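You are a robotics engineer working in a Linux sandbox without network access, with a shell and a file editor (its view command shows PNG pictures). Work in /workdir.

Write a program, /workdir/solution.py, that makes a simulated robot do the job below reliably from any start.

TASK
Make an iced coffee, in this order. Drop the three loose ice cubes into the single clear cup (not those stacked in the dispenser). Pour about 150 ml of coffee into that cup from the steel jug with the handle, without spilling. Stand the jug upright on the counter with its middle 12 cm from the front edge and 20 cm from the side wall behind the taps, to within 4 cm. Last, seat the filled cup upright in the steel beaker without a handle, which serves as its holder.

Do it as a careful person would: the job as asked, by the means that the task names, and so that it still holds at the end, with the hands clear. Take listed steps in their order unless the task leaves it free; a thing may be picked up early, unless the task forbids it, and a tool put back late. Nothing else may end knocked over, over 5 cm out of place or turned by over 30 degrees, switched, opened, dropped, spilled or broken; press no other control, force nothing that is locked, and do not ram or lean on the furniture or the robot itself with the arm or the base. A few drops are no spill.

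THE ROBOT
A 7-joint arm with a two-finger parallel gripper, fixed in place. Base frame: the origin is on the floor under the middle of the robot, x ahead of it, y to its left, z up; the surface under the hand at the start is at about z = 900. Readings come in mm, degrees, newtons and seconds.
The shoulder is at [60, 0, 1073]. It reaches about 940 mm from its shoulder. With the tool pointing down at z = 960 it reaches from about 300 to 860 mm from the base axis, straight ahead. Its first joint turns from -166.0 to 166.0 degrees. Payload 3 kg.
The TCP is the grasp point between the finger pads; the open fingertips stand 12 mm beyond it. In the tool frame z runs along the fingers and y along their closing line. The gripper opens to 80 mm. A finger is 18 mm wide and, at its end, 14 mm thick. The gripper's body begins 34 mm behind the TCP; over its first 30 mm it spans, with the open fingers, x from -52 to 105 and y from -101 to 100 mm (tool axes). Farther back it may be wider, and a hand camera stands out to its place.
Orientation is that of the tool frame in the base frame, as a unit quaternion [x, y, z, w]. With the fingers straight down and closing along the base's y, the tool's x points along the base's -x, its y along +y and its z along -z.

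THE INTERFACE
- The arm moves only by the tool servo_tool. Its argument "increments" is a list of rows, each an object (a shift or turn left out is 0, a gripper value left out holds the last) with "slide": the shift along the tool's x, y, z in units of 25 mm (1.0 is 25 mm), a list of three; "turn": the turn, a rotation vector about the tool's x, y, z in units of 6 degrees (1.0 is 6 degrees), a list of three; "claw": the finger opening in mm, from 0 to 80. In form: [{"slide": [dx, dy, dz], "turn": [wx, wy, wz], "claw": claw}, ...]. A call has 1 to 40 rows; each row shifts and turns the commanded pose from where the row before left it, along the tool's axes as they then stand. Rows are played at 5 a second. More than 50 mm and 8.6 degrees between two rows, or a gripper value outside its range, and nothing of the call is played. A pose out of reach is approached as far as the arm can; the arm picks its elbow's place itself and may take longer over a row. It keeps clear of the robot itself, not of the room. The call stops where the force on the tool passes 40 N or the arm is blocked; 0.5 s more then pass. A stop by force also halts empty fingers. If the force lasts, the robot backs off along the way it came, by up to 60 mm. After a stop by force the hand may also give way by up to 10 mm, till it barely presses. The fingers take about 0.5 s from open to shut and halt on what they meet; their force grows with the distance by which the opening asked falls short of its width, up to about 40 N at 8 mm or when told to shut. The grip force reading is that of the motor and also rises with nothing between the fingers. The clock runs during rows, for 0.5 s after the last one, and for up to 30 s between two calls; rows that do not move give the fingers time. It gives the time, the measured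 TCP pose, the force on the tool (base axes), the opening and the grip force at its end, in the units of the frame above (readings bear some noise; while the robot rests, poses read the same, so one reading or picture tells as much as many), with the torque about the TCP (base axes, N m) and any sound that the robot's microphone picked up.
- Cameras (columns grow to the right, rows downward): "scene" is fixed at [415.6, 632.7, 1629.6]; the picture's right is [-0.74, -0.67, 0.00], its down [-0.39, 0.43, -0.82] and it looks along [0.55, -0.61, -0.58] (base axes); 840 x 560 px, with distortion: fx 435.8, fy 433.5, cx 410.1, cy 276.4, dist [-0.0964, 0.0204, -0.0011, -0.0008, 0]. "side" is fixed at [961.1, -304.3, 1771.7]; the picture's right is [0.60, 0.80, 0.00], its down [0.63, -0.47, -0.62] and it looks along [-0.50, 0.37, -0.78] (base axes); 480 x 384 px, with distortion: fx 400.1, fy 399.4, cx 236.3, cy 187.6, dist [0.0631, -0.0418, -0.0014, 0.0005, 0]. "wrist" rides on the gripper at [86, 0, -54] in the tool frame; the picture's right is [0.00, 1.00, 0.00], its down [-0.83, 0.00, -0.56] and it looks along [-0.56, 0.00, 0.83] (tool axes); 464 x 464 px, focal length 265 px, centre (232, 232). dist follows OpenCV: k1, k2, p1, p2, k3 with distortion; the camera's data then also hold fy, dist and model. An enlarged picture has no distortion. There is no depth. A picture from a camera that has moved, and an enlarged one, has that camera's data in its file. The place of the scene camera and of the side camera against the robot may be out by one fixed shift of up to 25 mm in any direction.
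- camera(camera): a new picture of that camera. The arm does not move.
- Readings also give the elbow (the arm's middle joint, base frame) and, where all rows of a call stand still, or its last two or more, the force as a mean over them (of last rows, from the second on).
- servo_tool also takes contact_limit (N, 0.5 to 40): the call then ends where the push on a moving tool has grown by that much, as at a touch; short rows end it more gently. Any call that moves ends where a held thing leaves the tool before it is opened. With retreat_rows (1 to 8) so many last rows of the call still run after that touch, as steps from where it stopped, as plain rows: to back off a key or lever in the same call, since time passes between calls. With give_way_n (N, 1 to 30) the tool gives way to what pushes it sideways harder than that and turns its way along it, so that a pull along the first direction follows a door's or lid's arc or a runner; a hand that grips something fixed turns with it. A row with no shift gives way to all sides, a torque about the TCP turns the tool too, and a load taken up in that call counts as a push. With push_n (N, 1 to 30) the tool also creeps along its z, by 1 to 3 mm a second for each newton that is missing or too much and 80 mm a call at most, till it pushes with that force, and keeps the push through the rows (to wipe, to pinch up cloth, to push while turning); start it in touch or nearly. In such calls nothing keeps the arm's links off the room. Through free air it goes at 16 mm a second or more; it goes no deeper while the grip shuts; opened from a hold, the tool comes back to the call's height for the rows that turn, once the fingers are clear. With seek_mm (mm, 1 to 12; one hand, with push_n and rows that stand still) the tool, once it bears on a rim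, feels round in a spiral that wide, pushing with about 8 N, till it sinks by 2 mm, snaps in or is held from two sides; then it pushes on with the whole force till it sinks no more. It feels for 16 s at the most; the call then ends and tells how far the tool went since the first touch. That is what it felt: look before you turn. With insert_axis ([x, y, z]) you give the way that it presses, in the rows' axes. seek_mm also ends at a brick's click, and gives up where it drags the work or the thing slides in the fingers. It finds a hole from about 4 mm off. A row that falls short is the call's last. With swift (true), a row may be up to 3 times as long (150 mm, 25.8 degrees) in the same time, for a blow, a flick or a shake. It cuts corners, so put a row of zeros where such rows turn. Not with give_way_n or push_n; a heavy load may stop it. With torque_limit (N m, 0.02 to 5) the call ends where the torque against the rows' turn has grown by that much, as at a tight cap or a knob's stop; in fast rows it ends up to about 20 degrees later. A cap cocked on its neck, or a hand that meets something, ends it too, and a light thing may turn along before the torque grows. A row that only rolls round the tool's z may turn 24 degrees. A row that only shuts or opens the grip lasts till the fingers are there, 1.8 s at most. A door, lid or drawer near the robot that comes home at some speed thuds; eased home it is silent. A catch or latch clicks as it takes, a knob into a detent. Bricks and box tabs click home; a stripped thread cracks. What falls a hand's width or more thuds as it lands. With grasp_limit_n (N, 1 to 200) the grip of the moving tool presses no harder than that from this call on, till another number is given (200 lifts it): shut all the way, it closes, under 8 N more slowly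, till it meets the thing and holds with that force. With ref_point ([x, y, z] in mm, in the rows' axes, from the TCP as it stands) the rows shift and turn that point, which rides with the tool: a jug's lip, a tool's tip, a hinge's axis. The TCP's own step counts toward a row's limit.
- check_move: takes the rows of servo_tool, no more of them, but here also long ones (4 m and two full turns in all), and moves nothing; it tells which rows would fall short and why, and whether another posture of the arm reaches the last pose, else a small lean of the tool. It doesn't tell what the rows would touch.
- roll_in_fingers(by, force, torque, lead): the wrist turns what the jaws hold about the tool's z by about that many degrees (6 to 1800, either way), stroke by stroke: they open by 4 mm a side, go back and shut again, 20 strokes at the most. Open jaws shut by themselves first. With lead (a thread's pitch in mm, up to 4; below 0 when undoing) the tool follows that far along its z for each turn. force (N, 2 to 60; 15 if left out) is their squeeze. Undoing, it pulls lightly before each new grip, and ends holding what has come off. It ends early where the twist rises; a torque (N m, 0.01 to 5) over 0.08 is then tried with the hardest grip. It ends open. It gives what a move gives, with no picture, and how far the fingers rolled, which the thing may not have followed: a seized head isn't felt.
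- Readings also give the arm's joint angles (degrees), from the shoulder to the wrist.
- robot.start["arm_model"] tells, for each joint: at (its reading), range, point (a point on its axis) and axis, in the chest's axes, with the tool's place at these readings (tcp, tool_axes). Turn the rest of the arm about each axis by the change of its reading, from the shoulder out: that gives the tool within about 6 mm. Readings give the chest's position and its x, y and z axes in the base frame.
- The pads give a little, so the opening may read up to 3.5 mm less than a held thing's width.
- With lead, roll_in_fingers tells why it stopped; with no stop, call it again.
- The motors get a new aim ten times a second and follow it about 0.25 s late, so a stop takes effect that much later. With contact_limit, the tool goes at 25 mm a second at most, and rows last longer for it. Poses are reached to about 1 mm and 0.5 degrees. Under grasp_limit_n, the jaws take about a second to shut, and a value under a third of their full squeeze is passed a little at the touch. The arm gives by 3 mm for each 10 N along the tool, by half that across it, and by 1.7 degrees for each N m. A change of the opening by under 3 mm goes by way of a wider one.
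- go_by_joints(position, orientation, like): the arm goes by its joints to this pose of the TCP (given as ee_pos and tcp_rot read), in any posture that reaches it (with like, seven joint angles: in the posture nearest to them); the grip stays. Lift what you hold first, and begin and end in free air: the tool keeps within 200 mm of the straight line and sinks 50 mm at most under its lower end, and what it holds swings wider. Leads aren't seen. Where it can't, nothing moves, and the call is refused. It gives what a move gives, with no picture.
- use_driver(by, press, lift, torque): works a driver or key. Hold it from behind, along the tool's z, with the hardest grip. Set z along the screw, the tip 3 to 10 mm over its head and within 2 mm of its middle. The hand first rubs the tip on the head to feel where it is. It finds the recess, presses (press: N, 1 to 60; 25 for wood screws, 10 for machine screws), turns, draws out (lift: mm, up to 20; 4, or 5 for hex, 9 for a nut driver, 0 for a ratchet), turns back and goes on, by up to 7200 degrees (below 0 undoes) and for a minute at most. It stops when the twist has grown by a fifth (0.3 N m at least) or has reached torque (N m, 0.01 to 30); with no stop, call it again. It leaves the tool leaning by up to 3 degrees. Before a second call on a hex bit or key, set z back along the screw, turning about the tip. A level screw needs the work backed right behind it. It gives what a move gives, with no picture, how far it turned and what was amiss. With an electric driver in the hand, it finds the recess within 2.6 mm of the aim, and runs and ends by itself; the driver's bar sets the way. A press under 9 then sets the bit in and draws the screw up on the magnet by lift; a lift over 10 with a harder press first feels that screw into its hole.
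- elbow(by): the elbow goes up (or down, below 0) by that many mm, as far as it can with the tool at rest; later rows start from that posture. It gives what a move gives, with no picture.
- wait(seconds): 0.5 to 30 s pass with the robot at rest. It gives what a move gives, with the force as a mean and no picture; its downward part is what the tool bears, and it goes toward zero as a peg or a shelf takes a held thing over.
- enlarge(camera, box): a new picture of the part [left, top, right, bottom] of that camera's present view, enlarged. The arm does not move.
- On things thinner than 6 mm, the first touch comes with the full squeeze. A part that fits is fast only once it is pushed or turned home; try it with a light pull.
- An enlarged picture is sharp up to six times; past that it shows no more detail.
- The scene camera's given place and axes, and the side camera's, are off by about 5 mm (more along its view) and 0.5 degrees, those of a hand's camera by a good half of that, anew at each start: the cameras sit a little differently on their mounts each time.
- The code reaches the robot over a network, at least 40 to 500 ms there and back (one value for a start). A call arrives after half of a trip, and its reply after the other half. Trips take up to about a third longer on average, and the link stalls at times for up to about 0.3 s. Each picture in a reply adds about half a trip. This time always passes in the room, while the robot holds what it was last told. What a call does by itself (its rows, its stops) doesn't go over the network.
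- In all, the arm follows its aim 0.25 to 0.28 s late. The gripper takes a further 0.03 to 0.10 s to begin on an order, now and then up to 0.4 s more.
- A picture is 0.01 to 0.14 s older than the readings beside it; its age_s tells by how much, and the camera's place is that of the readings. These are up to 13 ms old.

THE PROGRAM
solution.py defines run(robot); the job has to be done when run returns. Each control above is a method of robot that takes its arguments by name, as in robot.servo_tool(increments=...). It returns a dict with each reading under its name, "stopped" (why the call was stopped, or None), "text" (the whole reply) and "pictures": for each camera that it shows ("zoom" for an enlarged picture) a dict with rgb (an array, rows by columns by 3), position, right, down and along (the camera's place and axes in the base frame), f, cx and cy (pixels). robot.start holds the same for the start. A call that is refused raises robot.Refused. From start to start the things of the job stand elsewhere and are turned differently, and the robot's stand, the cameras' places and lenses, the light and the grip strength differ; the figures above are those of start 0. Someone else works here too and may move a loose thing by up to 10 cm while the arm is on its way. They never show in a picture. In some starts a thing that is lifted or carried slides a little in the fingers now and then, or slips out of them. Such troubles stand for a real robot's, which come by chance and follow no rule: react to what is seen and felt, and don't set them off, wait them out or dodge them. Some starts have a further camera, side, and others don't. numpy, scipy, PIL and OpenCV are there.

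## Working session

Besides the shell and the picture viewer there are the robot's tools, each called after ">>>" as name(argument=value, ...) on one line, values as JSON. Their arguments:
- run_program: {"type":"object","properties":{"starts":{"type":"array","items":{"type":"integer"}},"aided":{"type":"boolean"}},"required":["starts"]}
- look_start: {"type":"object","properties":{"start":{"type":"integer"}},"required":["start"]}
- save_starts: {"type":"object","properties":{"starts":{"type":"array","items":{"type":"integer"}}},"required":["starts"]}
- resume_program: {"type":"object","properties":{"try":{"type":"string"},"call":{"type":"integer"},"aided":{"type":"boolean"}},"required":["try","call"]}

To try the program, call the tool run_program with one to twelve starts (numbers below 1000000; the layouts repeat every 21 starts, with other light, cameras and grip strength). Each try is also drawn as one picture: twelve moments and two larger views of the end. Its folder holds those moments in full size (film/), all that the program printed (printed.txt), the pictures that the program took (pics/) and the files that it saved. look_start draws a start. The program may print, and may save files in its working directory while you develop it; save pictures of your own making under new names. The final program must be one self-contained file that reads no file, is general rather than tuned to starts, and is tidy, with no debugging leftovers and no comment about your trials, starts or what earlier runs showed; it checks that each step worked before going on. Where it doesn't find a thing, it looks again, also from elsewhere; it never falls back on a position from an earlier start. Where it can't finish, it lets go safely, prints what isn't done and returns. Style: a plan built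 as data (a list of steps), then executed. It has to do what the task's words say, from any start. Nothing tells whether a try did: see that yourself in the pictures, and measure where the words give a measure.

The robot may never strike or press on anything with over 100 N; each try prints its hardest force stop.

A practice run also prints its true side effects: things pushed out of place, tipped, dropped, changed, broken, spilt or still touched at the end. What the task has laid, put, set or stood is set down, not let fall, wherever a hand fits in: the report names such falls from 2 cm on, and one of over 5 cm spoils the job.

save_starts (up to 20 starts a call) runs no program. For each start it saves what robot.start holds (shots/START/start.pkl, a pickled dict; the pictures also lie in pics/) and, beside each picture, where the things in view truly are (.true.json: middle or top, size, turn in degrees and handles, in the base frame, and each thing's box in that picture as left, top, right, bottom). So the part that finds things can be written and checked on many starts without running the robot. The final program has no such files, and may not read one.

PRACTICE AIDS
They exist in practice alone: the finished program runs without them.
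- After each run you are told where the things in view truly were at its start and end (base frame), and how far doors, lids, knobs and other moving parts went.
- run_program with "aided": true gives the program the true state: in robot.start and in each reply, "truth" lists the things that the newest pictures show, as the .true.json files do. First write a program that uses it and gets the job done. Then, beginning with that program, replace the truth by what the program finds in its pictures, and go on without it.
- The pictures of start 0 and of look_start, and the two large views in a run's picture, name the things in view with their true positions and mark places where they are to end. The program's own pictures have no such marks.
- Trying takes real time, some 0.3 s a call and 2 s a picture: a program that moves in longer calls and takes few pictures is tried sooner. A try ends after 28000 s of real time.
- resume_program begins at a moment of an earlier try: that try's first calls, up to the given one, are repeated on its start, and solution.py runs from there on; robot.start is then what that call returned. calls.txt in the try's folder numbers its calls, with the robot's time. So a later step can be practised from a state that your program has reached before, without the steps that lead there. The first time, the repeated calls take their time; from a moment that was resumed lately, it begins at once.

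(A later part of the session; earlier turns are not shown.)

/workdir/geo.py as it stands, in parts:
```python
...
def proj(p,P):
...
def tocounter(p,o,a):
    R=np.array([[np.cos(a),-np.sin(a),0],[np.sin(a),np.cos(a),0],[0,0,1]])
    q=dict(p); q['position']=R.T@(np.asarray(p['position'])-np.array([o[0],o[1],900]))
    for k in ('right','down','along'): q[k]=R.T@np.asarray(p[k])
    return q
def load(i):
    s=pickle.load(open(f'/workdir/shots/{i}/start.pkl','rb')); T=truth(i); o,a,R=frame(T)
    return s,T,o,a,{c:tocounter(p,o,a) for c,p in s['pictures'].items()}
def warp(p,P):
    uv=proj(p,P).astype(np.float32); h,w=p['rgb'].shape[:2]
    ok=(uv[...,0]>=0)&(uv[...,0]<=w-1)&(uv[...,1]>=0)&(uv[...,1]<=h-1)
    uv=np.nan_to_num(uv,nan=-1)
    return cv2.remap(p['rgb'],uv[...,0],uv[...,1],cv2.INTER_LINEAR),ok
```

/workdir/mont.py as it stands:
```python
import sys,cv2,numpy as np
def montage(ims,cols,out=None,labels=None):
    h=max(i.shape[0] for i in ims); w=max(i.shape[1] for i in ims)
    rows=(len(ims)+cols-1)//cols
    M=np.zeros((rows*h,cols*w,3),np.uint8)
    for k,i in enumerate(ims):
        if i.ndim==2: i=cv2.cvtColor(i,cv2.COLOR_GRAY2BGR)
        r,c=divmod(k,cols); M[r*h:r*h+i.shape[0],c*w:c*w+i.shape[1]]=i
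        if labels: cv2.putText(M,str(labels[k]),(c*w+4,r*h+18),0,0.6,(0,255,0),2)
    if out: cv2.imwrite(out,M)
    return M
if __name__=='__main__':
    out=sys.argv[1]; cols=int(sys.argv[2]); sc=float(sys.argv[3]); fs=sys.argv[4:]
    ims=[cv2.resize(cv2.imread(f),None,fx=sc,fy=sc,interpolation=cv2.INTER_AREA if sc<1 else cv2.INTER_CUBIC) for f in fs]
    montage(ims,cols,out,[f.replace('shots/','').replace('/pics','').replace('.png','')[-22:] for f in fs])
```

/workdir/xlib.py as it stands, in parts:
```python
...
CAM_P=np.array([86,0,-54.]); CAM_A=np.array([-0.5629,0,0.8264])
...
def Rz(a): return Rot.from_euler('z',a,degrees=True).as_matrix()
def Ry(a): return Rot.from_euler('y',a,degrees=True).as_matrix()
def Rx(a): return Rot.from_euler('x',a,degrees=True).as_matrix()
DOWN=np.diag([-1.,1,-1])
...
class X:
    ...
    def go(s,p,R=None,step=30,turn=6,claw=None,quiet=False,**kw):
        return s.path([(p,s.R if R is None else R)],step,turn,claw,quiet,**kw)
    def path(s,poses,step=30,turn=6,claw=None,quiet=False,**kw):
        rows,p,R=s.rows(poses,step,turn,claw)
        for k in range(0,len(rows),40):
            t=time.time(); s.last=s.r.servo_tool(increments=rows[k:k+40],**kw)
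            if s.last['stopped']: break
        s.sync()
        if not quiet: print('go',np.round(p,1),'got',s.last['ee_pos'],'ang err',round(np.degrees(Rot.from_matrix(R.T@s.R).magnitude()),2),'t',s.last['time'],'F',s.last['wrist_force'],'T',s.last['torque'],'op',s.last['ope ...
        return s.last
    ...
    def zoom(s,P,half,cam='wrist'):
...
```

```bash
cd /workdir; ls runs/004_start0 runs/004_start0/pics; cut -c1-330 runs/004_start0/printed.txt | grep -v -E '^(chest|elbow|joint|grip_|opening|tcp_rot|ee_pos)' | tail -n +2; cat runs/004_start0/calls.txt | cut -c1-150 | head -20; python3 mont.py v/a.png 4 0.7 runs/004_start0/pics/*zoom*.png
```

```text
runs/004_start0:
calls.txt
film
film.png
pics
printed.txt
solution.py

runs/004_start0/pics:
000_scene.json
000_scene.png
000_side.json
000_side.png
000_wrist.json
000_wrist.png
002_wrist.json
002_wrist.png
003_zoom.json
003_zoom.png
005_wrist.json
005_wrist.png
006_zoom.json
006_zoom.png
009_wrist.json
009_wrist.png
010_zoom.json
010_zoom.png
013_wrist.json
013_wrist.png
014_zoom.json
014_zoom.png
018_wrist.json
018_wrist.png
019_zoom.json
019_zoom.png
023_wrist.json
023_wrist.png
024_zoom.json
024_zoom.png
025_scene.json
025_scene.png
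026_zoom.json
026_zoom.png
027_side.json
027_side.png
028_zoom.json
028_zoom.png
029_side.json
029_side.png
030_zoom.json
030_zoom.png
031_scene.json
031_scene.png
032_zoom.json
032_zoom.png
go [ 414.5   -7.  1192.6] got [414.4, -6.4, 1191.4] ang err 0.23 t 2.0 F [1.0, -0.2, 0.0] T [0.01, 0.02, -0.01] op 79.9 0.1 q [-12.7, -14.7, 10.5, 114.6, 0.9, 113.0, -3.1] stop None []
time: 2.0
wrist_force: [1.0, -0.2, 0.0]
torque: [0.01, 0.02, -0.01]
dict_keys(['stopped', 'text', 'time', 'ee_pos', 'tcp_rot', 'wrist_force', 'torque', 'opening', 'grip_force', 'joint angles', 'elbow', "joints allow a turn about the tool's z of", 'chest position', 'chest axes', 'truth', 'pictures'])
zoom [155, 155, 307, 308] (464, 464, 3) 804.8 235.0 233.5 [ 0.0191  0.0019 -0.9998] [ 0.0182  0.0013 -0.9998]
go [ 587.9    3.  1199.4] got [587.9, 2.3, 1201.0] ang err 0.34 t 4.0 F [-1.1, 0.2, 0.5] T [0.01, -0.01, -0.01] op 79.9 0.1 q [-10.3, 12.1, 12.1, 81.5, -1.6, 111.2, 1.6] stop None []
zoom [166, 167, 295, 295] (464, 464, 3) 954.5 237.4 235.6 [ 0.1695  0.0074 -0.9855] [ 0.1702  0.0072 -0.9854]
go [ 726.4  233.9 1152.4] got [708.2, 205.6, 1156.5] ang err 2.76 t 6.7 F [-0.4, 0.7, -0.1] T [-0.04, 0.04, 0.01] op 79.9 0.0 q [12.0, 48.9, 16.4, 30.0, -11.5, 117.4, 3.2] stop None []
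zoom [182, 187, 317, 322] (464, 464, 3) 912.1 171.9 154.7 [ 0.3053  0.1018 -0.9468] [ 0.305   0.1018 -0.9469]
go [ 520.  100. 1200.] got [519.5, 101.3, 1200.1] ang err 0.36 t 9.3 F [-0.4, 0.5, -0.5] T [-0.01, 0.06, 0.04] op 79.9 0.0 q [-3.5, -17.0, 13.9, 117.4, 4.0, 79.2, 9.3] stop None []
go [ 661.8  165.1 1062.7] got [661.3, 165.9, 1064.1] ang err 0.13 t 11.5 F [-0.8, -0.1, -0.3] T [0.02, 0.02, -0.01] op 79.9 0.1 q [1.6, 4.3, 12.8, 122.1, 19.4, 31.7, -40.5] stop None []
zoom [149, 149, 313, 313] (464, 464, 3) 750.8 234.8 234.8 [ 0.6594  0.5606 -0.501 ] [ 0.6602  0.56   -0.5006]
go [ 480.    0. 1200.] got [481.3, -1.3, 1199.2] ang err 0.26 t 14.5 F [0.7, 0.3, -0.2] T [-0.03, 0.01, -0.01] op 79.9 0.1 q [-11.1, -25.5, 9.0, 125.5, 3.7, 79.7, -3.6] stop None []
go [ 475.6    3.  1088.1] got [475.5, 1.9, 1088.8] ang err 0.36 t 15.8 F [0.2, -0.9, -0.3] T [-0.04, -0.03, 0.02] op 79.9 0.1 q [-8.2, -34.7, 8.6, 155.5, 8.5, 38.6, -6.0] stop None []
zoom [149, 150, 313, 313] (464, 464, 3) 750.8 234.8 233.4 [ 0.8174  0.0053 -0.5761] [ 0.8173  0.0056 -0.5763]
go [ 400. -150. 1250.] got [399.5, -149.2, 1249.3] ang err 0.34 t 18.2 F [-1.2, -0.5, -1.0] T [-0.01, -0.01, 0.0] op 79.9 0.1 q [-16.0, -33.3, -5.4, 124.5, -3.1, 88.5, -20.8] stop None []
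go [ 320.1  -81.1 1087.1] got [321.3, -79.2, 1087.8] ang err 0.23 t 20.6 F [0.0, 0.5, -0.2] T [0.02, -0.01, 0.02] op 79.9 0.0 q [-4.3, -60.7, -19.7, 164.0, -2.7, 69.1, -66.4] stop None []
zoom [146, 143, 317, 314] (464, 464, 3) 720.1 233.4 241.5 [ 0.4693  0.6068 -0.6415] [ 0.4692  0.6072 -0.6413]
zoom [625, 396, 719, 490] (564, 840, 3) 2294.2 -1040.3 -654.6 [ 0.547  -0.6075 -0.576 ] [ 0.547  -0.6075 -0.576 ]
zoom [154, 150, 231, 227] (384, 480, 3) 1993.4 457.7 187.2 [-0.4981  0.3736 -0.7825] [-0.4981  0.3736 -0.7825]
zoom [43, 22, 239, 219] (384, 480, 3) 785.9 424.9 322.1 [-0.4981  0.3736 -0.7825] [-0.4981  0.3736 -0.7825]
zoom [671, 225, 840, 453] (564, 840, 3) 969.6 -246.7 124.5 [ 0.547  -0.6075 -0.576 ] [ 0.547  -0.6075 -0.576 ]
time: 22.6
wrist_force: [0.0, 0.3, 0.6]
mean force: [0.16, -0.01, 0.11]
torque: [0.02, -0.02, -0.04]
time: 24.2
wrist_force: [-0.1, -1.0, -0.4]
mean force: [0.05, 0.06, 0.18]
torque: [0.01, -0.01, -0.01]
time: 26.8
wrist_force: [0.6, -0.8, -0.2]
mean force: [0.01, 0.06, 0.08]
torque: [0.02, 0.0, 0.0]
time: 31.4
wrist_force: [1.0, 0.1, 0.0]
mean force: [0.0, 0.04, 0.08]
torque: [-0.01, -0.01, 0.05]
time: 39.9
wrist_force: [-0.2, -0.3, 0.1]
mean force: [-0.01, 0.09, 0.04]
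torque: [0.01, -0.02, 0.03]
{'stopped': None, 'text': 'would fall short: row 1 (row 1: the arm is stretched; short by 504.0 mm and 0.0 degrees; no clear posture reaches the last pose from here)', 'would fall short': 'row 1 (row 1: the arm is stretched; short by 504.0 mm and 0.0 degrees; no clear posture reaches the last pose from here)', 'truth': [{'name':
1 2.0 s servo_tool
2 2.1 s camera
3 2.2 s enlarge
4 4.0 s servo_tool
5 4.0 s camera
6 4.1 s enlarge
7 6.7 s servo_tool
8 6.7 s camera
9 6.8 s enlarge
10 9.3 s servo_tool
11 11.5 s servo_tool
12 11.6 s camera
13 11.7 s enlarge
14 14.5 s servo_tool
15 15.8 s servo_tool
16 15.9 s camera
17 16.0 s enlarge
18 18.2 s servo_tool
19 20.6 s servo_tool
20 20.6 s camera
```

View /workdir/v/a.png

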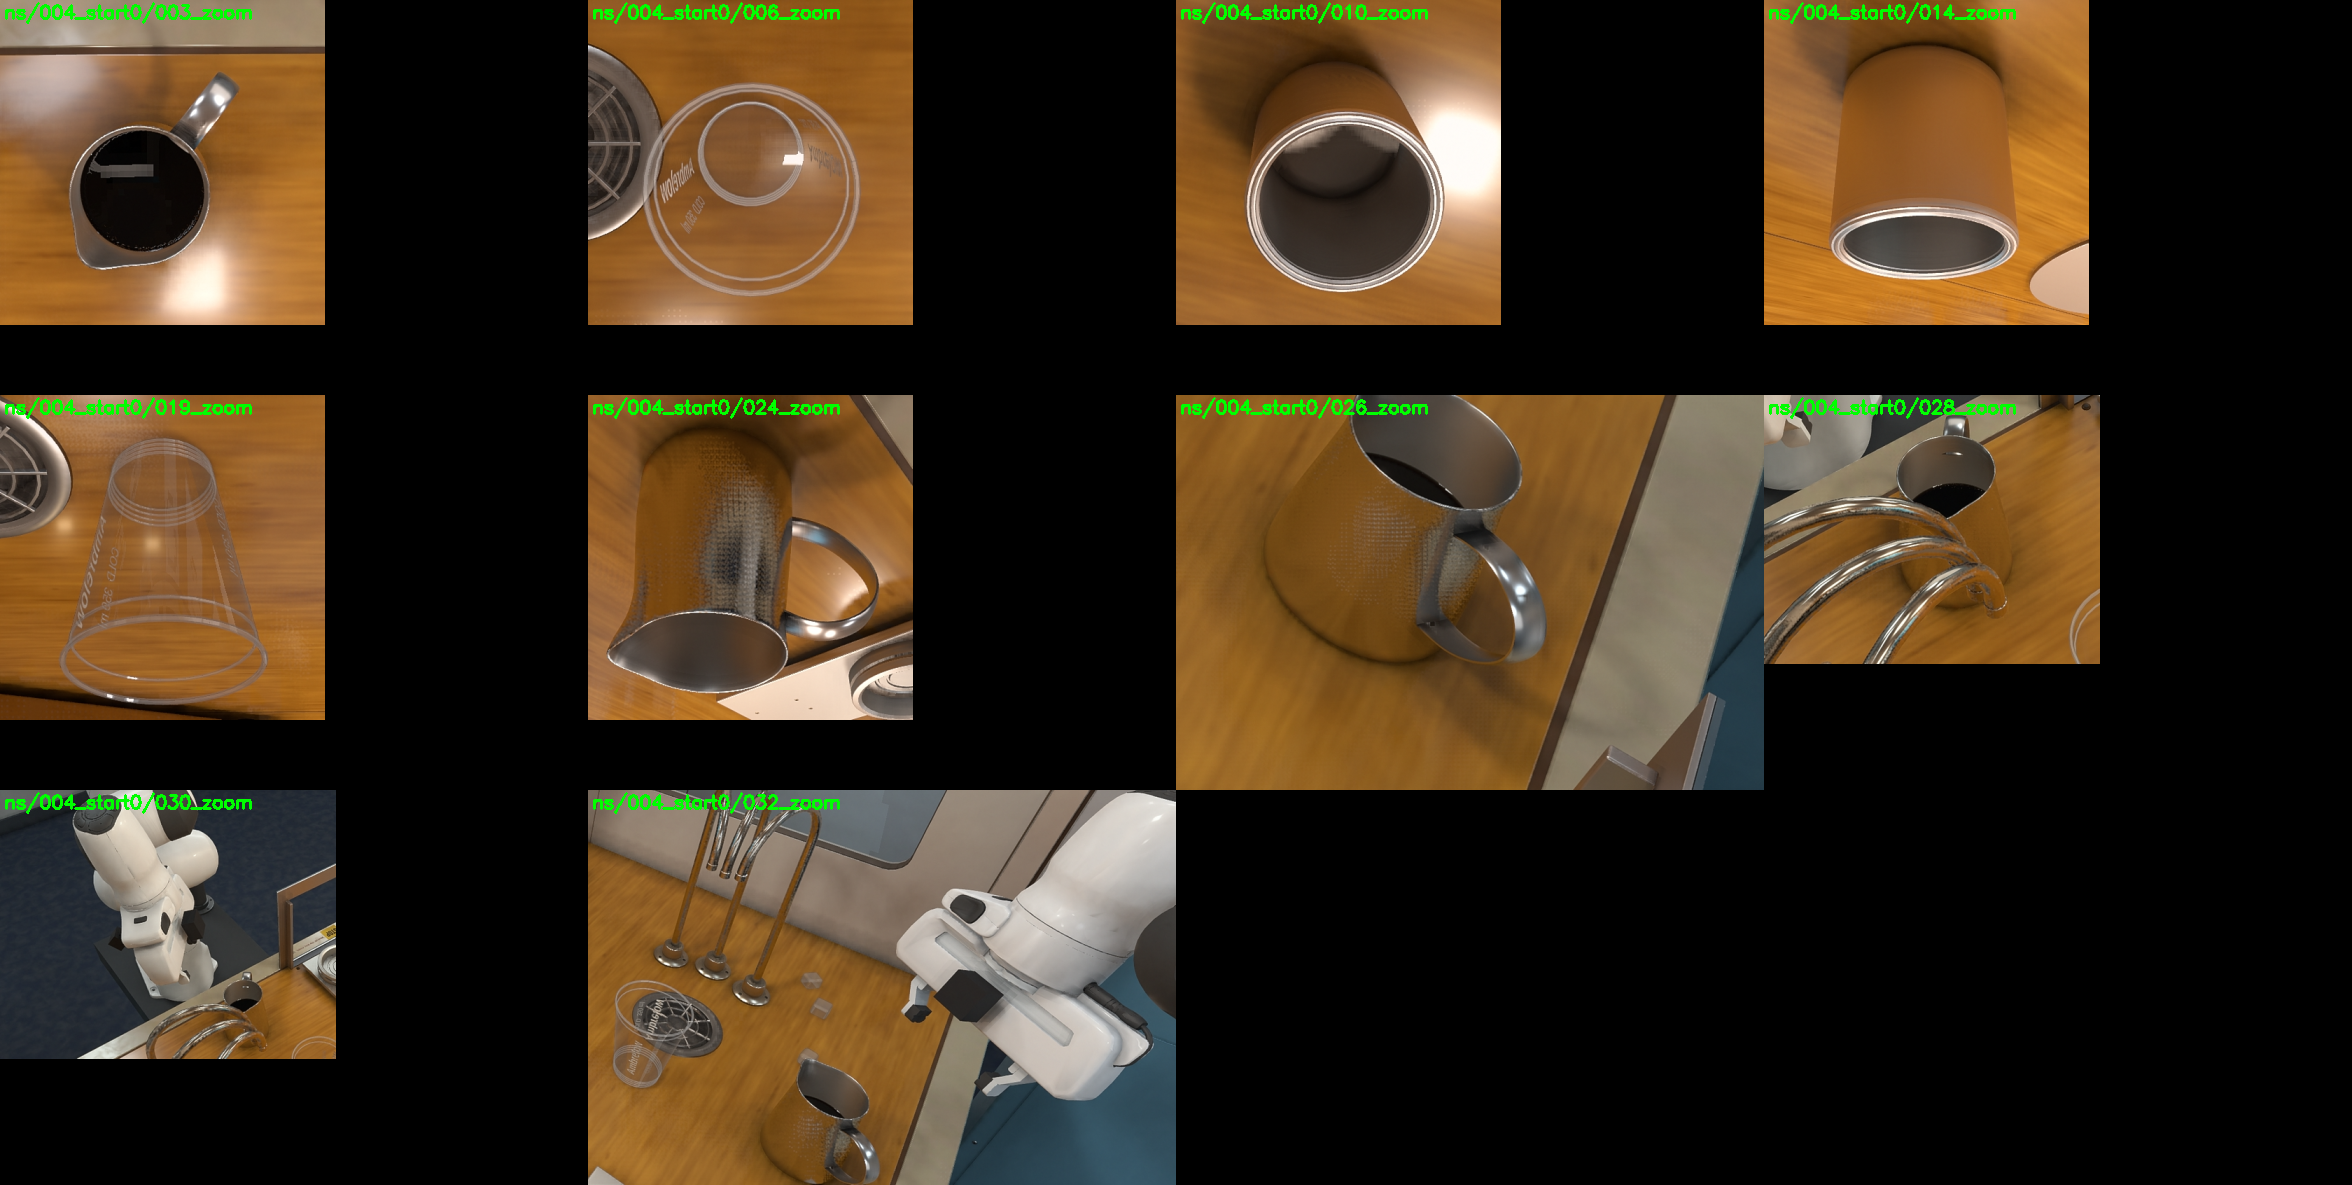

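```bash
cd /workdir; cat >> geo.py <<'E'
def loadpic(f):
    p=json.load(open(f.replace('.png','.json'))); p['rgb']=cv2.imread(f)[...,::-1].copy()
    for k in ('position','right','down','along'): p[k]=np.array(p[k],float)
    return p
def planeview(p,o,ex,ey,xr,yr,s=4,grid=10,lab=2):
    xs=np.arange(xr[0],xr[1],1/s); ys=np.arange(yr[1],yr[0],-1/s)
    X,Y=np.meshgrid(xs,ys); P=np.asarray(o,float)+X[...,None]*np.asarray(ex,float)+Y[...,None]*np.asarray(ey,float)
    im,ok=warp(p,P); im=im[...,::-1].copy(); g=im.copy()
    for x in range(int(np.ceil(xr[0]/grid))*grid,int(xr[1]),grid):
        c=int((x-xr[0])*s); cv2.line(g,(c,0),(c,9999),(0,255,0),1)
        if x%(lab*grid)==0: cv2.putText(im,str(x),(c+1,im.shape[0]-4),0,.4,(255,255,0)); cv2.putText(g,str(x),(c+1,im.shape[0]-4),0,.4,(255,255,0))
    for y in range(int(np.ceil(yr[0]/grid))*grid,int(yr[1]),grid):
        c=int((yr[1]-y)*s); cv2.line(g,(0,c),(9999,c),(0,255,0),1)
        if y%(lab*grid)==0: cv2.putText(im,str(y),(1,c-1),0,.4,(255,255,0)); cv2.putText(g,str(y),(1,c-1),0,.4,(255,255,0))
    return cv2.addWeighted(im,.7,g,.3,0)
E
cat > t2.py <<'E'
from geo import *; from mont import montage
L=lambda n:loadpic(f'runs/004_start0/pics/{n:03d}_zoom.png')
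a=np.radians(142); h=np.array([np.cos(a),np.sin(a),0]); n=np.array([-h[1],h[0],0]); Z=[0,0,1]
ims=[planeview(L(3),[378,-7,1010],h,n,(-65,85),(-70,70)),
planeview(L(24),[378,-7,900],h,Z,(-65,85),(-10,130)),
planeview(L(6),[589,3,1018],[1,0,0],[0,1,0],(-75,75),(-70,70)),
planeview(L(19),[589,3,900],[0,1,0],Z,(-75,75),(-10,130)),
planeview(L(10),[757,245,988],[1,0,0],[0,1,0],(-75,75),(-70,70)),
planeview(L(24),[378,-7,1010],h,n,(-65,85),(-70,70)),]
montage(ims,3,'v/a.png')
E
python3 t2.py
```

```text
(no output)
```

View /workdir/v/a.png

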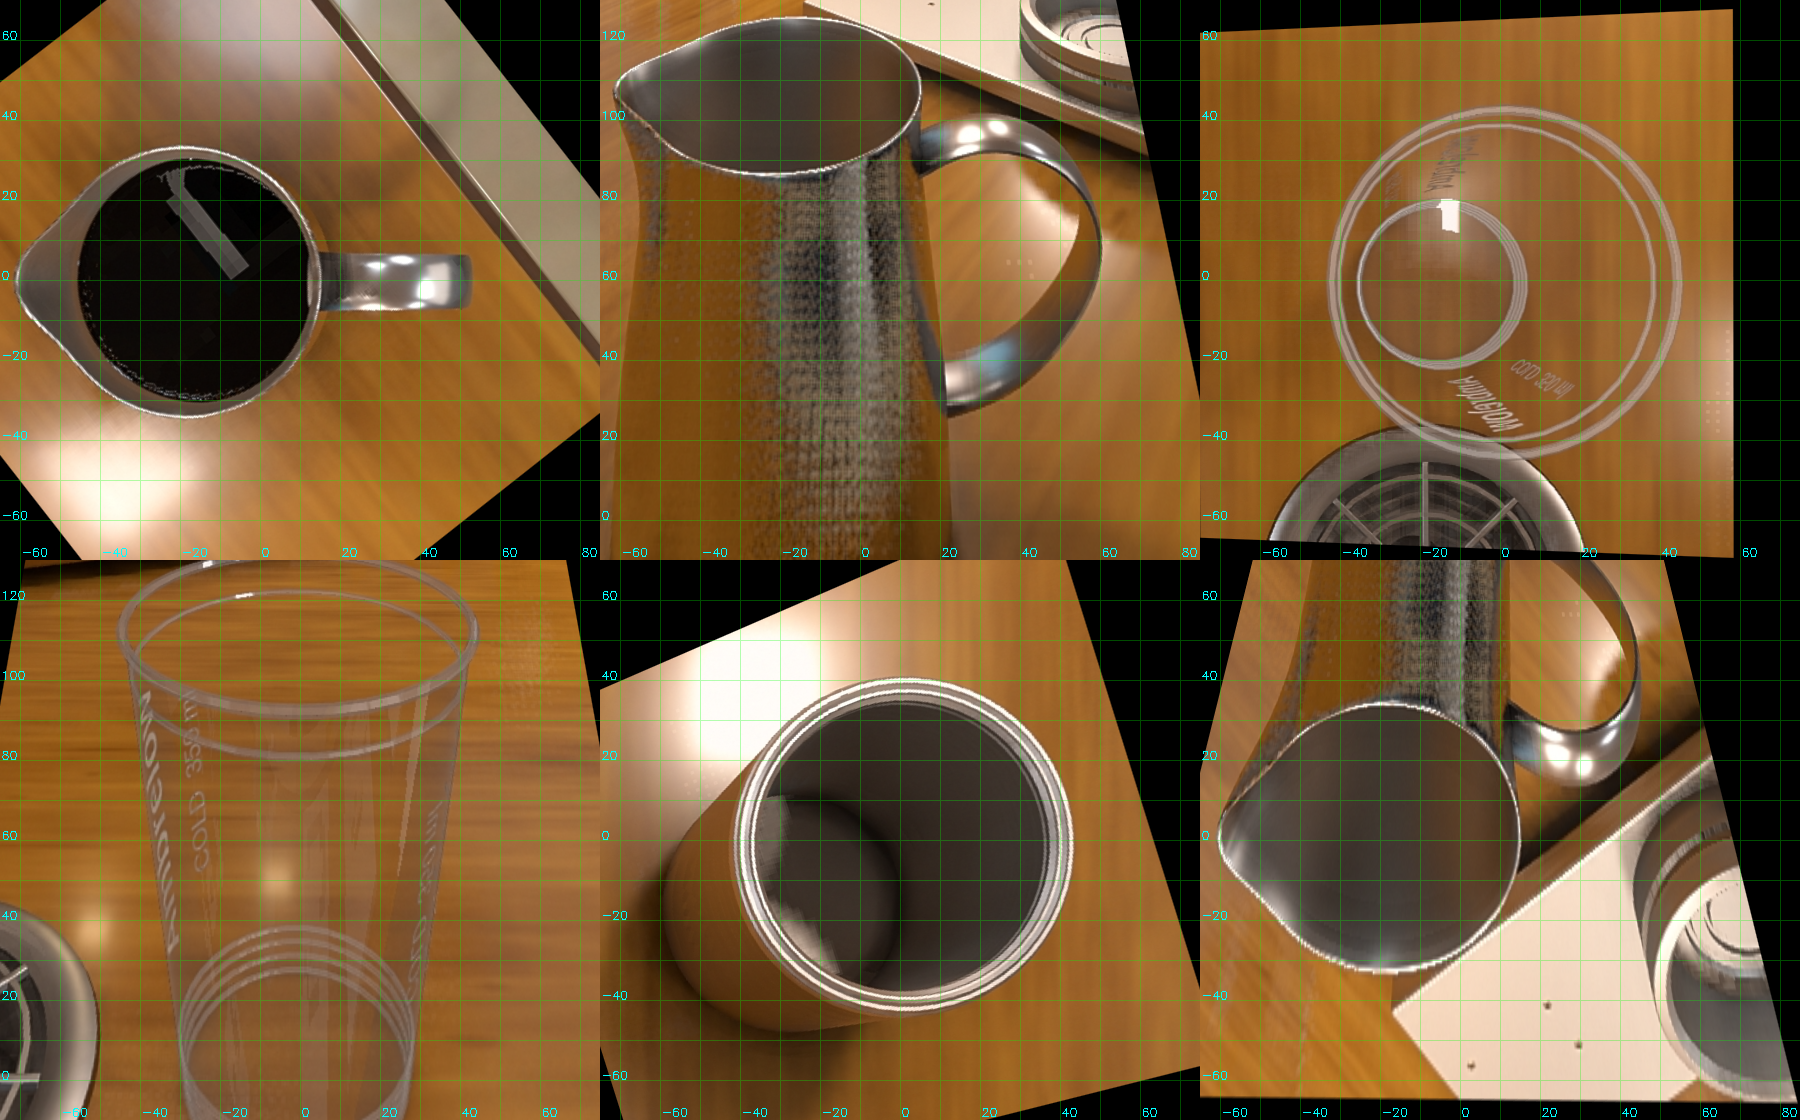

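```bash
cd /workdir; cat > solution.py <<'E'
import sys; sys.path.insert(0,'/workdir')
from xlib import *
def run(robot):
    x=X(robot)
    def look(cam,az,el):
        R=Rz(az)@Ry(el-55.74)@DOWN
        x.go(np.array(cam,float)-R@CAM_P,R); robot.camera(camera='wrist')
    look([330,0,1380],0,20)
    look([330,200,1350],-20,20)
    look([330,100,1330],-60,25)
    look([560,150,1250],-90,25)
    look([650,150,1300],-100,30)
    look([450,150,1400],-120,20)
    look([400,50,1400],-130,30)
    look([450,0,1400],0,50)
    look([500,0,1300],90,35)
    look([550,150,1330],130,45)
    look([450,0,1400],60,10)
    look([400,0,1450],0,0)
    look([350,-100,1400],0,60)
    for k in range(6):
        r=robot.wait(seconds=10); print(r['mean force'])
    print(x.last['text'])
    x.go([450,50,1150],Rz(40)@DOWN)
    x.zoom(x.p+[0,0,60],150,'scene'); x.zoom(x.p+[0,0,60],150,'side')
    x.go([450,50,1150],Rz(-48)@DOWN)
    x.zoom(x.p+[0,0,60],150,'scene'); x.zoom(x.p+[0,0,60],150,'side')
    x.go([450,150,1350],Rz(4)@Rx(60)@DOWN)
    x.zoom(x.p+[0,0,0],150,'scene')
    x.go([500,200,1300],Rz(4)@DOWN)
    x.zoom(x.p+[0,0,60],150,'scene')
    x.go([500,200,1300],Rz(94)@DOWN)
    x.zoom(x.p+[0,0,60],150,'scene')
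E
```

```text
(no output)
```

>>> run_program(starts=[0])

```text
start 0: the program ran to its end; ended at 114 s after 51 calls; force stops 0; side effects: none; picture: runs/005_start0/film.png
truly, at the start (base frame, mm): ice cube middle [441.0, -262.0, 909.0], turned 87.0 degrees; plastic cup middle [589.0, 3.0, 959.0], turned 107.0 degrees; ice cube middle [469.0, -312.0, 909.0], turned 47.0 degrees; ice cube middle [427.0, -156.0, 909.0], turned -98.0 degrees; steel milk jug middle [378.0, -7.0, 955.0], turned 142.0 degrees; right counter corner top [410.0, -130.0, 900.0], turned -90.0 degrees; steel beaker middle [757.0, 245.0, 944.0], turned 81.0 degrees
truly, at the end (base frame, mm): ice cube middle [441.0, -262.0, 909.0], turned 87.0 degrees; plastic cup middle [589.0, 3.0, 959.0], turned 107.0 degrees; ice cube middle [469.0, -312.0, 909.0], turned 47.0 degrees; ice cube middle [427.0, -156.0, 909.0], turned -98.0 degrees; steel milk jug middle [378.0, -7.0, 955.0], turned 142.0 degrees; right counter corner top [410.0, -130.0, 900.0], turned -90.0 degrees; steel beaker middle [757.0, 245.0, 944.0], turned 81.0 degrees; right pick-up tray middle [427.0, 226.0, 916.0], slid to 0.0 (shut 0.0, open 135.0)
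truly, parts that move: right pick-up tray slides from 0 (shut) to 135 (open) mm: 0 at the start, 0 to 0 on the way, 0 at the end; americano key slides from 0 (shut) to 2 (open) mm: -0 at the start, -0 to -0 on the way, -0 at the end; hot water key slides from 0 (shut) to 2 (open) mm: -0 at the start, -0 to -0 on the way, -0 at the end; lungo key slides from 0 (shut) to 2 (open) mm: -0 at the start, -0 to -0 on the way, -0 at the end; rinse key slides from 0 (shut) to 2 (open) mm: -0 at the start, -0 to -0 on the way, -0 at the end; double key slides from 0 (shut) to 2 (open) mm: -0 at the start, -0 to -0 on the way, -0 at the end; stop key slides from 0 (shut) to 2 (open) mm: -0 at the start, -0 to -0 on the way, -0 at the end; espresso key slides from 0 (shut) to 2 (open) mm: -0 at the start, -0 to -0 on the way, -0 at the end
28.6, -43.1, 15.6, 116.5, 26.0, 51.4, -17.4] stop None []
go [ 431.8 -100.  1339.8] got [431.9, -100.6, 1340.9] ang err 0.26 t 33.4 F [1.0, 0.4, 0.2] T [-0.01, 0.01, 0.0] op 79.9 0.0 q [-33.1, -23.9, 13.2, 101.5, 3.7, 105.7, -20.4] stop None []
[-0.03, -0.01, -0.04]
[-0.02, 0.01, -0.03]
[0.03, -0.07, 0.07]
[0.01, 0.02, -0.05]
[0.03, 0.02, 0.0]
[0.06, 0.05, -0.09]
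time: 33.4
ee_pos: [431.9, -100.6, 1340.9]
tcp_rot: [-0.001, 0.999, -0.002, -0.037]
wrist_force: [1.0, 0.4, 0.2]
torque: [-0.01, 0.01, 0.0]
opening: 79.9
grip_force: 0.0
joint angles: [-33.1, -23.9, 13.2, 101.5, 3.7, 105.7, -20.4]
elbow: [25.2, 44.8, 1392.6]
joints allow a turn about the tool's z of: [210.0, -200.0]
chest position: [0.2, -0.2, 1073.1]
chest axes: [[1.0, 0.0, -0.0001], [0.0, 1.0, 0.0001], [0.0001, -0.0001, 1.0]]
go [ 450.   50. 1150.] got [451.2, 52.8, 1149.6] ang err 0.35 t 99.2 F [0.3, -0.3, -0.3] T [0.03, -0.02, -0.03] op 79.9 0.0 q [-18.6, -32.1, 21.8, 136.0, 11.7, 74.7, -42.8] stop None []
zoom [575, 242, 758, 425] (564, 840, 3) 1243.9 -354.1 103.9 [ 0.547  -0.6075 -0.576 ] [ 0.547  -0.6075 -0.576 ]
zoom [154, 49, 298, 193] (384, 480, 3) 1073.6 267.4 369.4 [-0.4981  0.3736 -0.7825] [-0.4981  0.3736 -0.7825]
go [ 450.   50. 1150.] got [449.2, 48.2, 1149.1] ang err 0.19 t 103.2 F [0.4, -0.2, 0.5] T [0.01, -0.01, -0.01] op 79.9 0.0 q [-37.6, -38.5, 35.8, 135.9, 21.8, 77.8, 35.1] stop None []
zoom [578, 242, 759, 423] (564, 840, 3) 1257.6 -368.6 105.1 [ 0.547  -0.6075 -0.576 ] [ 0.547  -0.6075 -0.576 ]
zoom [152, 50, 295, 193] (384, 480, 3) 1081.0 274.4 369.3 [-0.4981  0.3736 -0.7825] [-0.4981  0.3736 -0.7825]
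go [ 450.  150. 1350.] got [448.6, 150.2, 1350.4] ang err 0.58 t 106.8 F [-0.6, -0.4, -0.5] T [0.0, 0.01, -0.05] op 79.9 0.0 q [-14.7, -27.3, 6.5, 118.6, 62.1, 100.7, -8.4] stop None []
zoom [568, 167, 802, 401] (564, 840, 3) 961.5 -227.9 262.1 [ 0.547  -0.6075 -0.576 ] [ 0.547  -0.6075 -0.576 ]
go [ 500.  200. 1300.] got [500.5, 199.9, 1299.3] ang err 0.28 t 109.8 F [-0.8, -0.2, 0.3] T [-0.07, -0.02, 0.07] op 79.9 0.0 q [-18.1, -14.5, 35.6, 97.4, 8.5, 94.6, 13.3] stop None []
zoom [495, 152, 748, 405] (564, 840, 3) 904.4 -44.2 276.1 [ 0.547  -0.6075 -0.576 ] [ 0.547  -0.6075 -0.576 ]
go [ 500.  200. 1300.] got [500.4, 198.8, 1299.8] ang err 0.29 t 113.8 F [-0.3, -0.1, 0.1] T [0.02, -0.04, -0.03] op 79.9 0.1 q [-6.1, -13.2, 25.8, 97.9, 5.5, 93.9, -74.5] stop None []
zoom [496, 152, 749, 404] (564, 840, 3) 907.6 -48.0 277.3 [ 0.547  -0.6075 -0.576 ] [ 0.547  -0.6075 -0.576 ]
```

```bash
cd /workdir; cat > t3.py <<'E'
from geo import *; from mont import montage
import glob,sys
def box(c,h,yaw=0):
    a=np.radians(yaw); R=np.array([[np.cos(a),-np.sin(a),0],[np.sin(a),np.cos(a),0],[0,0,1]])
    V=np.array([[i,j,k] for i in(-1,1) for j in (-1,1) for k in (-1,1)])*np.array(h)@R.T+c
    return [np.linspace(V[a],V[b],30) for a in range(8) for b in range(a) if (a^b) in (1,2,4)]
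def draw(p,L,s=1,col=(0,255,0)):
    im=cv2.resize(p['rgb'][...,::-1],None,fx=s,fy=s,interpolation=cv2.INTER_CUBIC)
    for l in L:
        uv=(proj(p,l)+.5)*s-.5
        for a,b in zip(uv[:-1],uv[1:]):
            if np.all(np.abs(np.r_[a,b])<5000): cv2.line(im,tuple(int(round(x)) for x in a),tuple(int(round(x)) for x in b),col,1)
    return im
if __name__=='__main__':
    fs=sorted(glob.glob('runs/005_start0/pics/*wrist.png'))[1:]
    P=[tocounter(loadpic(f),(250,-440),0) for f in fs]
    montage([cv2.flip(p['rgb'][...,::-1],-1) for p in P[:12]],4,'v/a.png',[f[-13:-10] for f in fs])
E
python3 t3.py
```

```text
(no output)
```

View /workdir/v/a.png

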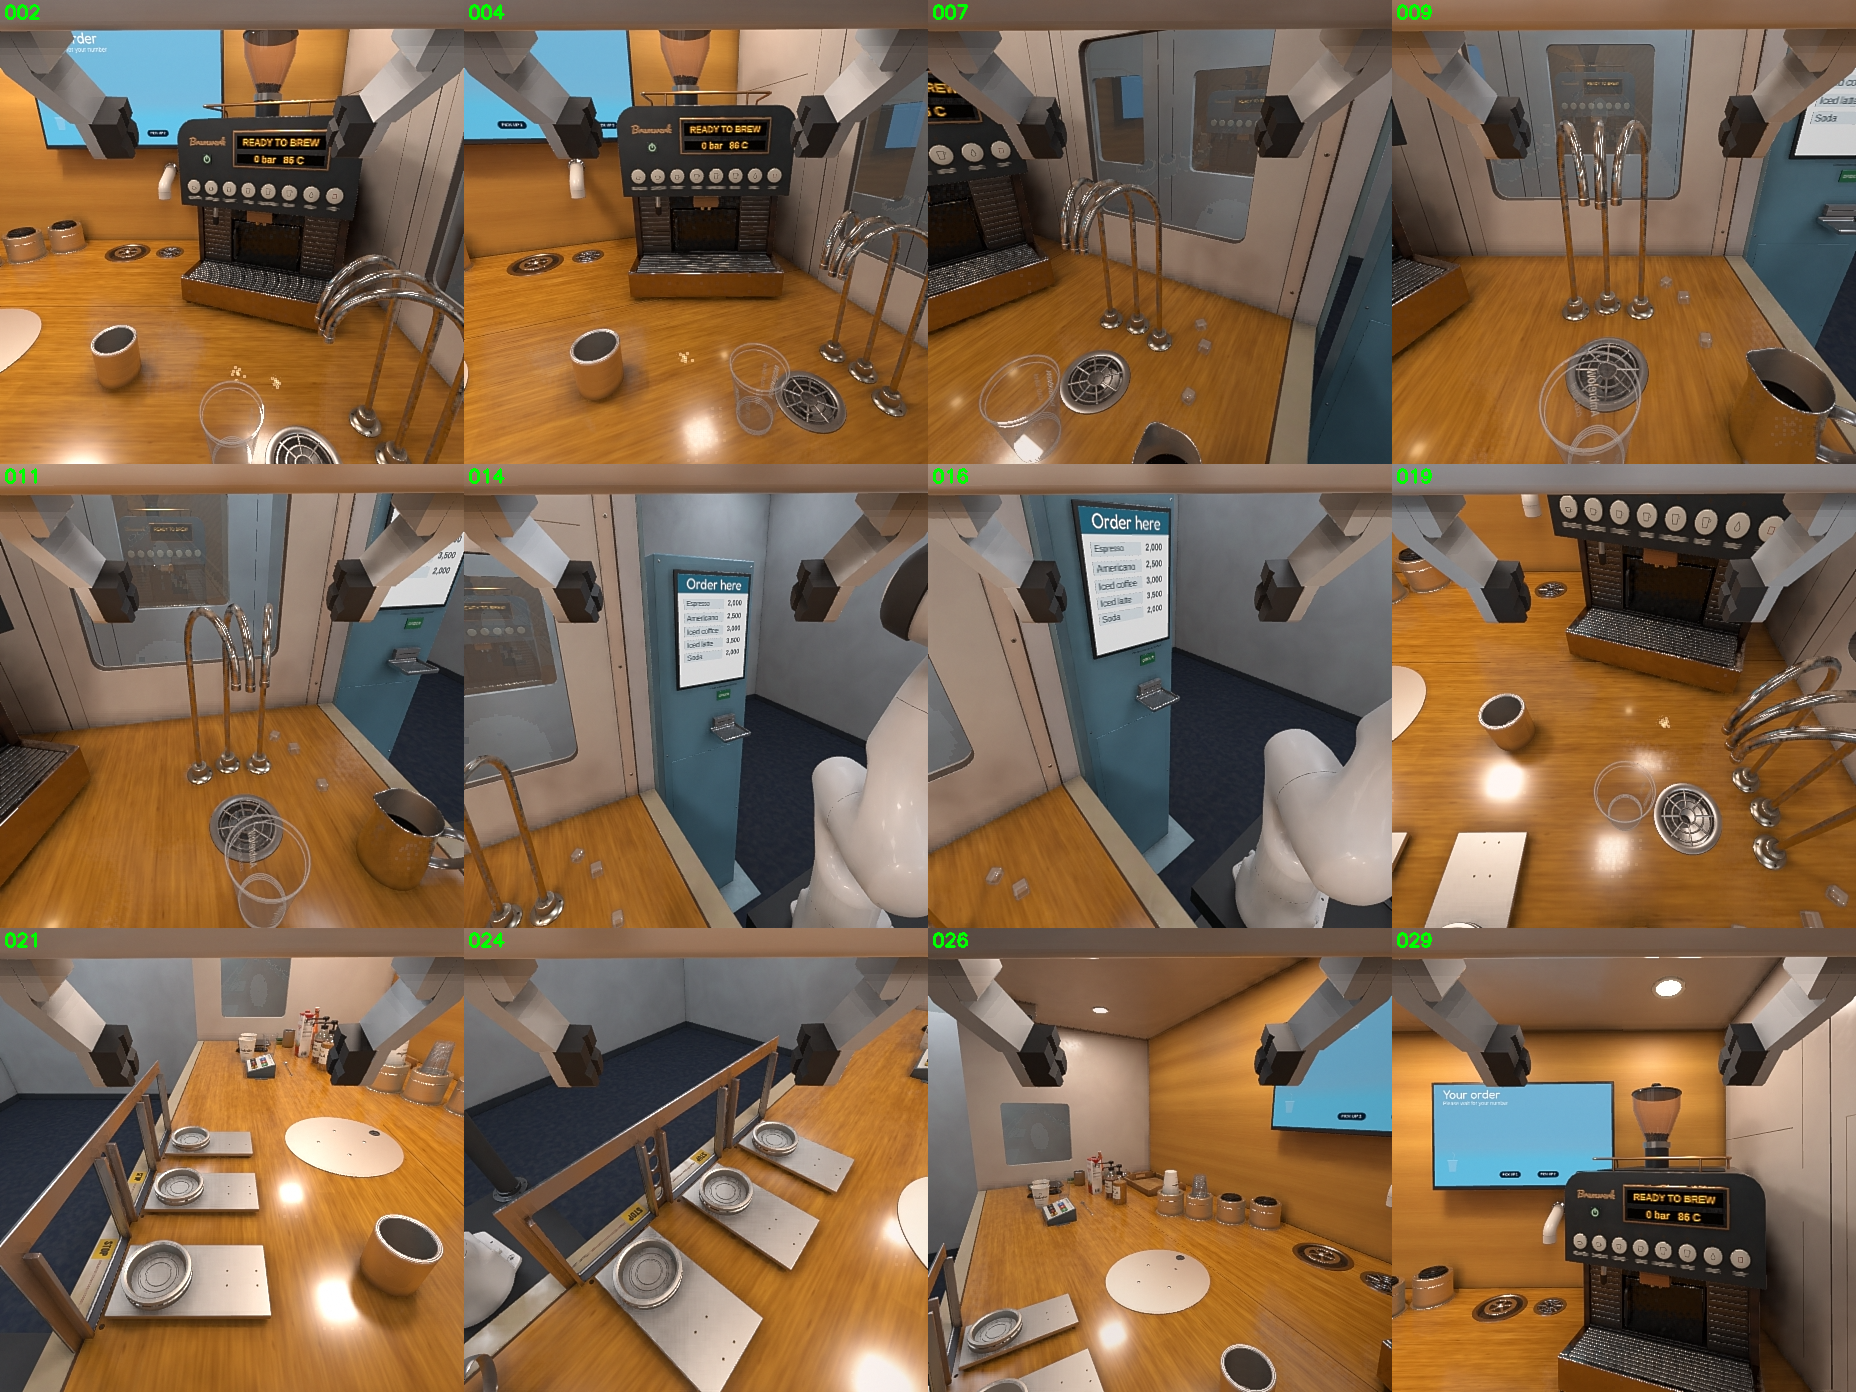

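```bash
cd /workdir; cat > t4.py <<'E'
from t3 import *
fs=sorted(glob.glob('runs/005_start0/pics/*wrist.png'))[1:]
P=[tocounter(loadpic(f),(250,-440),0) for f in fs]
def rr(m):
    c,r=int(m[0]//464),int(m[1]//464); p=P[r*4+c]; return p['position'],ray(p,[463-(m[0]-464*c),463-(m[1]-464*r)])[0]
def tri(name,*ms):
    A=np.zeros((3,3)); b=np.zeros(3); L=[rr(m) for m in ms]
    for o,d in L: M=np.eye(3)-np.outer(d,d); A+=M; b+=M@o
    X=np.linalg.solve(A,b); print(name,X.round(),[round(np.linalg.norm(np.cross(X-o,d)),1) for o,d in L])
def onp(name,m,ax,val):
    o,d=rr(m); print(name,(o+d*(val-o[ax])/d[ax]).round())
tri('tip rear',(1066,249),(1583,205),(236,690))
tri('tip mid',(1075,252),(1600,207),(250,691))
tri('tip front',(1085,254),(1616,205),(266,686))
tri('base rear',(1111,320),(1575,310),(199,773),(832,353))
tri('base mid',(1136,326),(1607,305),(228,764),(862,374))
tri('base front',(1159,342),(1639,309),(259,765),(887,402))
tri('drip top left',(181,278),(628,274),(1566,632))
tri('drip top right',(783,275),(1746,666),(1469,263),(79,745))
tri('head low left',(183,203),(624,196),(1567,1256))
tri('head low right',(357,221),(792,196),(1766,1287))
tri('head top left',(182,120),(620,110),(1570,1178))
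tri('power',(207,159),(652,147),(1595,1212))
tri('rail left',(204,104),(641,92),(1595,1158))
tri('frame top far',(160,1060),(777,1037))
onp('frame top near',(493,1212),0,45); onp('frame top far',(777,1037),0,45); onp('frame foot near',(573,1288),2,0); onp('frame foot near',(85,1331),2,0)
onp('guide foot',(100,1322),2,0); onp('guide top',(35,1256),0,60)
tri('kiosk screen tl',(673,570),(1071,499)); tri('kiosk screen tr',(747,572),(1171,506)); tri('kiosk screen bl',(678,690),(1094,658),(1790,158));tri('kiosk screen br',(744,676),(1169,637))
tri('kiosk shelf',(750,732),(1179,698),(438,668)); tri('kiosk shelf2',(730,742),(1152,712),(420,675))
onp('kiosk top l',(651,555),1,-148); onp('kiosk top r',(754,556),1,-148)
onp('wall corner',(650,789),2,0); onp('ceil back',(1600,1030),0,1250); onp('backwall',(1500,1277),2,0); onp('wall edge',(645,520),1,0); onp('wall edge',(630,500),1,0)
tri('pole foot',(509,1191),(509,1191.01)) if 0 else None
onp('pole foot',(509,1191),2,-160)
ims=[planeview(P[2],[0,0,0],[0,1,0],[0,0,1],(150,380),(-10,380),2)]
ims=[]
for b,t,k in (((398,205),(352,325),2),((335,190),(334,325),2),((272,205),(315,325),1),((272,205),(315,325),2)):
    d=np.array([t[0]-b[0],t[1]-b[1],0.]); d/=np.linalg.norm(d)
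    ims.append(planeview(P[k],[b[0],b[1],0],d,[0,0,1],(-50,170),(-10,380),2))
montage(ims,4,'v/a.png')
E
python3 t4.py
```

```text
tip rear [351. 329. 255.] [np.float64(0.6), np.float64(0.9), np.float64(0.5)]
tip mid [334. 329. 253.] [np.float64(1.1), np.float64(0.1), np.float64(1.1)]
tip front [316. 329. 256.] [np.float64(0.5), np.float64(1.4), np.float64(1.2)]
base rear [399. 208.   5.] [np.float64(2.8), np.float64(1.0), np.float64(0.4), np.float64(3.4)]
base mid [340. 195.   6.] [np.float64(1.4), np.float64(0.6), np.float64(0.9), np.float64(1.6)]
base front [278. 208.   7.] [np.float64(4.1), np.float64(1.4), np.float64(1.4), np.float64(3.9)]
drip top left [761. 590.  85.] [np.float64(1.3), np.float64(1.7), np.float64(2.1)]
drip top right [603. 184.  92.] [np.float64(9.7), np.float64(15.0), np.float64(13.8), np.float64(2.3)]
head low left [822. 580. 297.] [np.float64(2.5), np.float64(4.8), np.float64(5.8)]
head low right [651. 161. 299.] [np.float64(2.6), np.float64(5.4), np.float64(8.0)]
head top left [794. 567. 508.] [np.float64(6.3), np.float64(2.4), np.float64(5.0)]
power [769. 503. 423.] [np.float64(1.3), np.float64(1.3), np.float64(2.0)]
rail left [825. 511. 552.] [np.float64(2.4), np.float64(0.6), np.float64(2.3)]
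frame top far [  72. 1124.  221.] [np.float64(2.7), np.float64(2.7)]
frame top near [ 45. 575. 202.]
frame top far [  45. 1184.  201.]
frame foot near [ 59. 583.   0.]
frame foot near [ 55. 599.  -0.]
guide foot [ 71. 611.   0.]
guide top [ 60. 597. 170.]
kiosk screen tl [-137. -128.  572.] [np.float64(0.2), np.float64(0.2)]
kiosk screen tr [-247.   49.  557.] [np.float64(2.4), np.float64(2.4)]
kiosk screen bl [-157. -161.  216.] [np.float64(3.3), np.float64(0.9), np.float64(3.9)]
kiosk screen br [-361.  -74.  256.] [np.float64(1.6), np.float64(1.6)]
kiosk shelf [-394.  -59.   45.] [np.float64(2.5), np.float64(4.3), np.float64(5.3)]
kiosk shelf2 [-252.   -1.   72.] [np.float64(8.2), np.float64(14.4), np.float64(8.8)]
kiosk top l [ -83. -148.  607.]
kiosk top r [-434. -148.  628.]
wall corner [11. -0. -0.]
ceil back [1250.  529. 1083.]
backwall [1388. 1012.    0.]
wall edge [-17.   0. 647.]
wall edge [ 11.   0. 677.]
pole foot [-404.  610. -160.]
```

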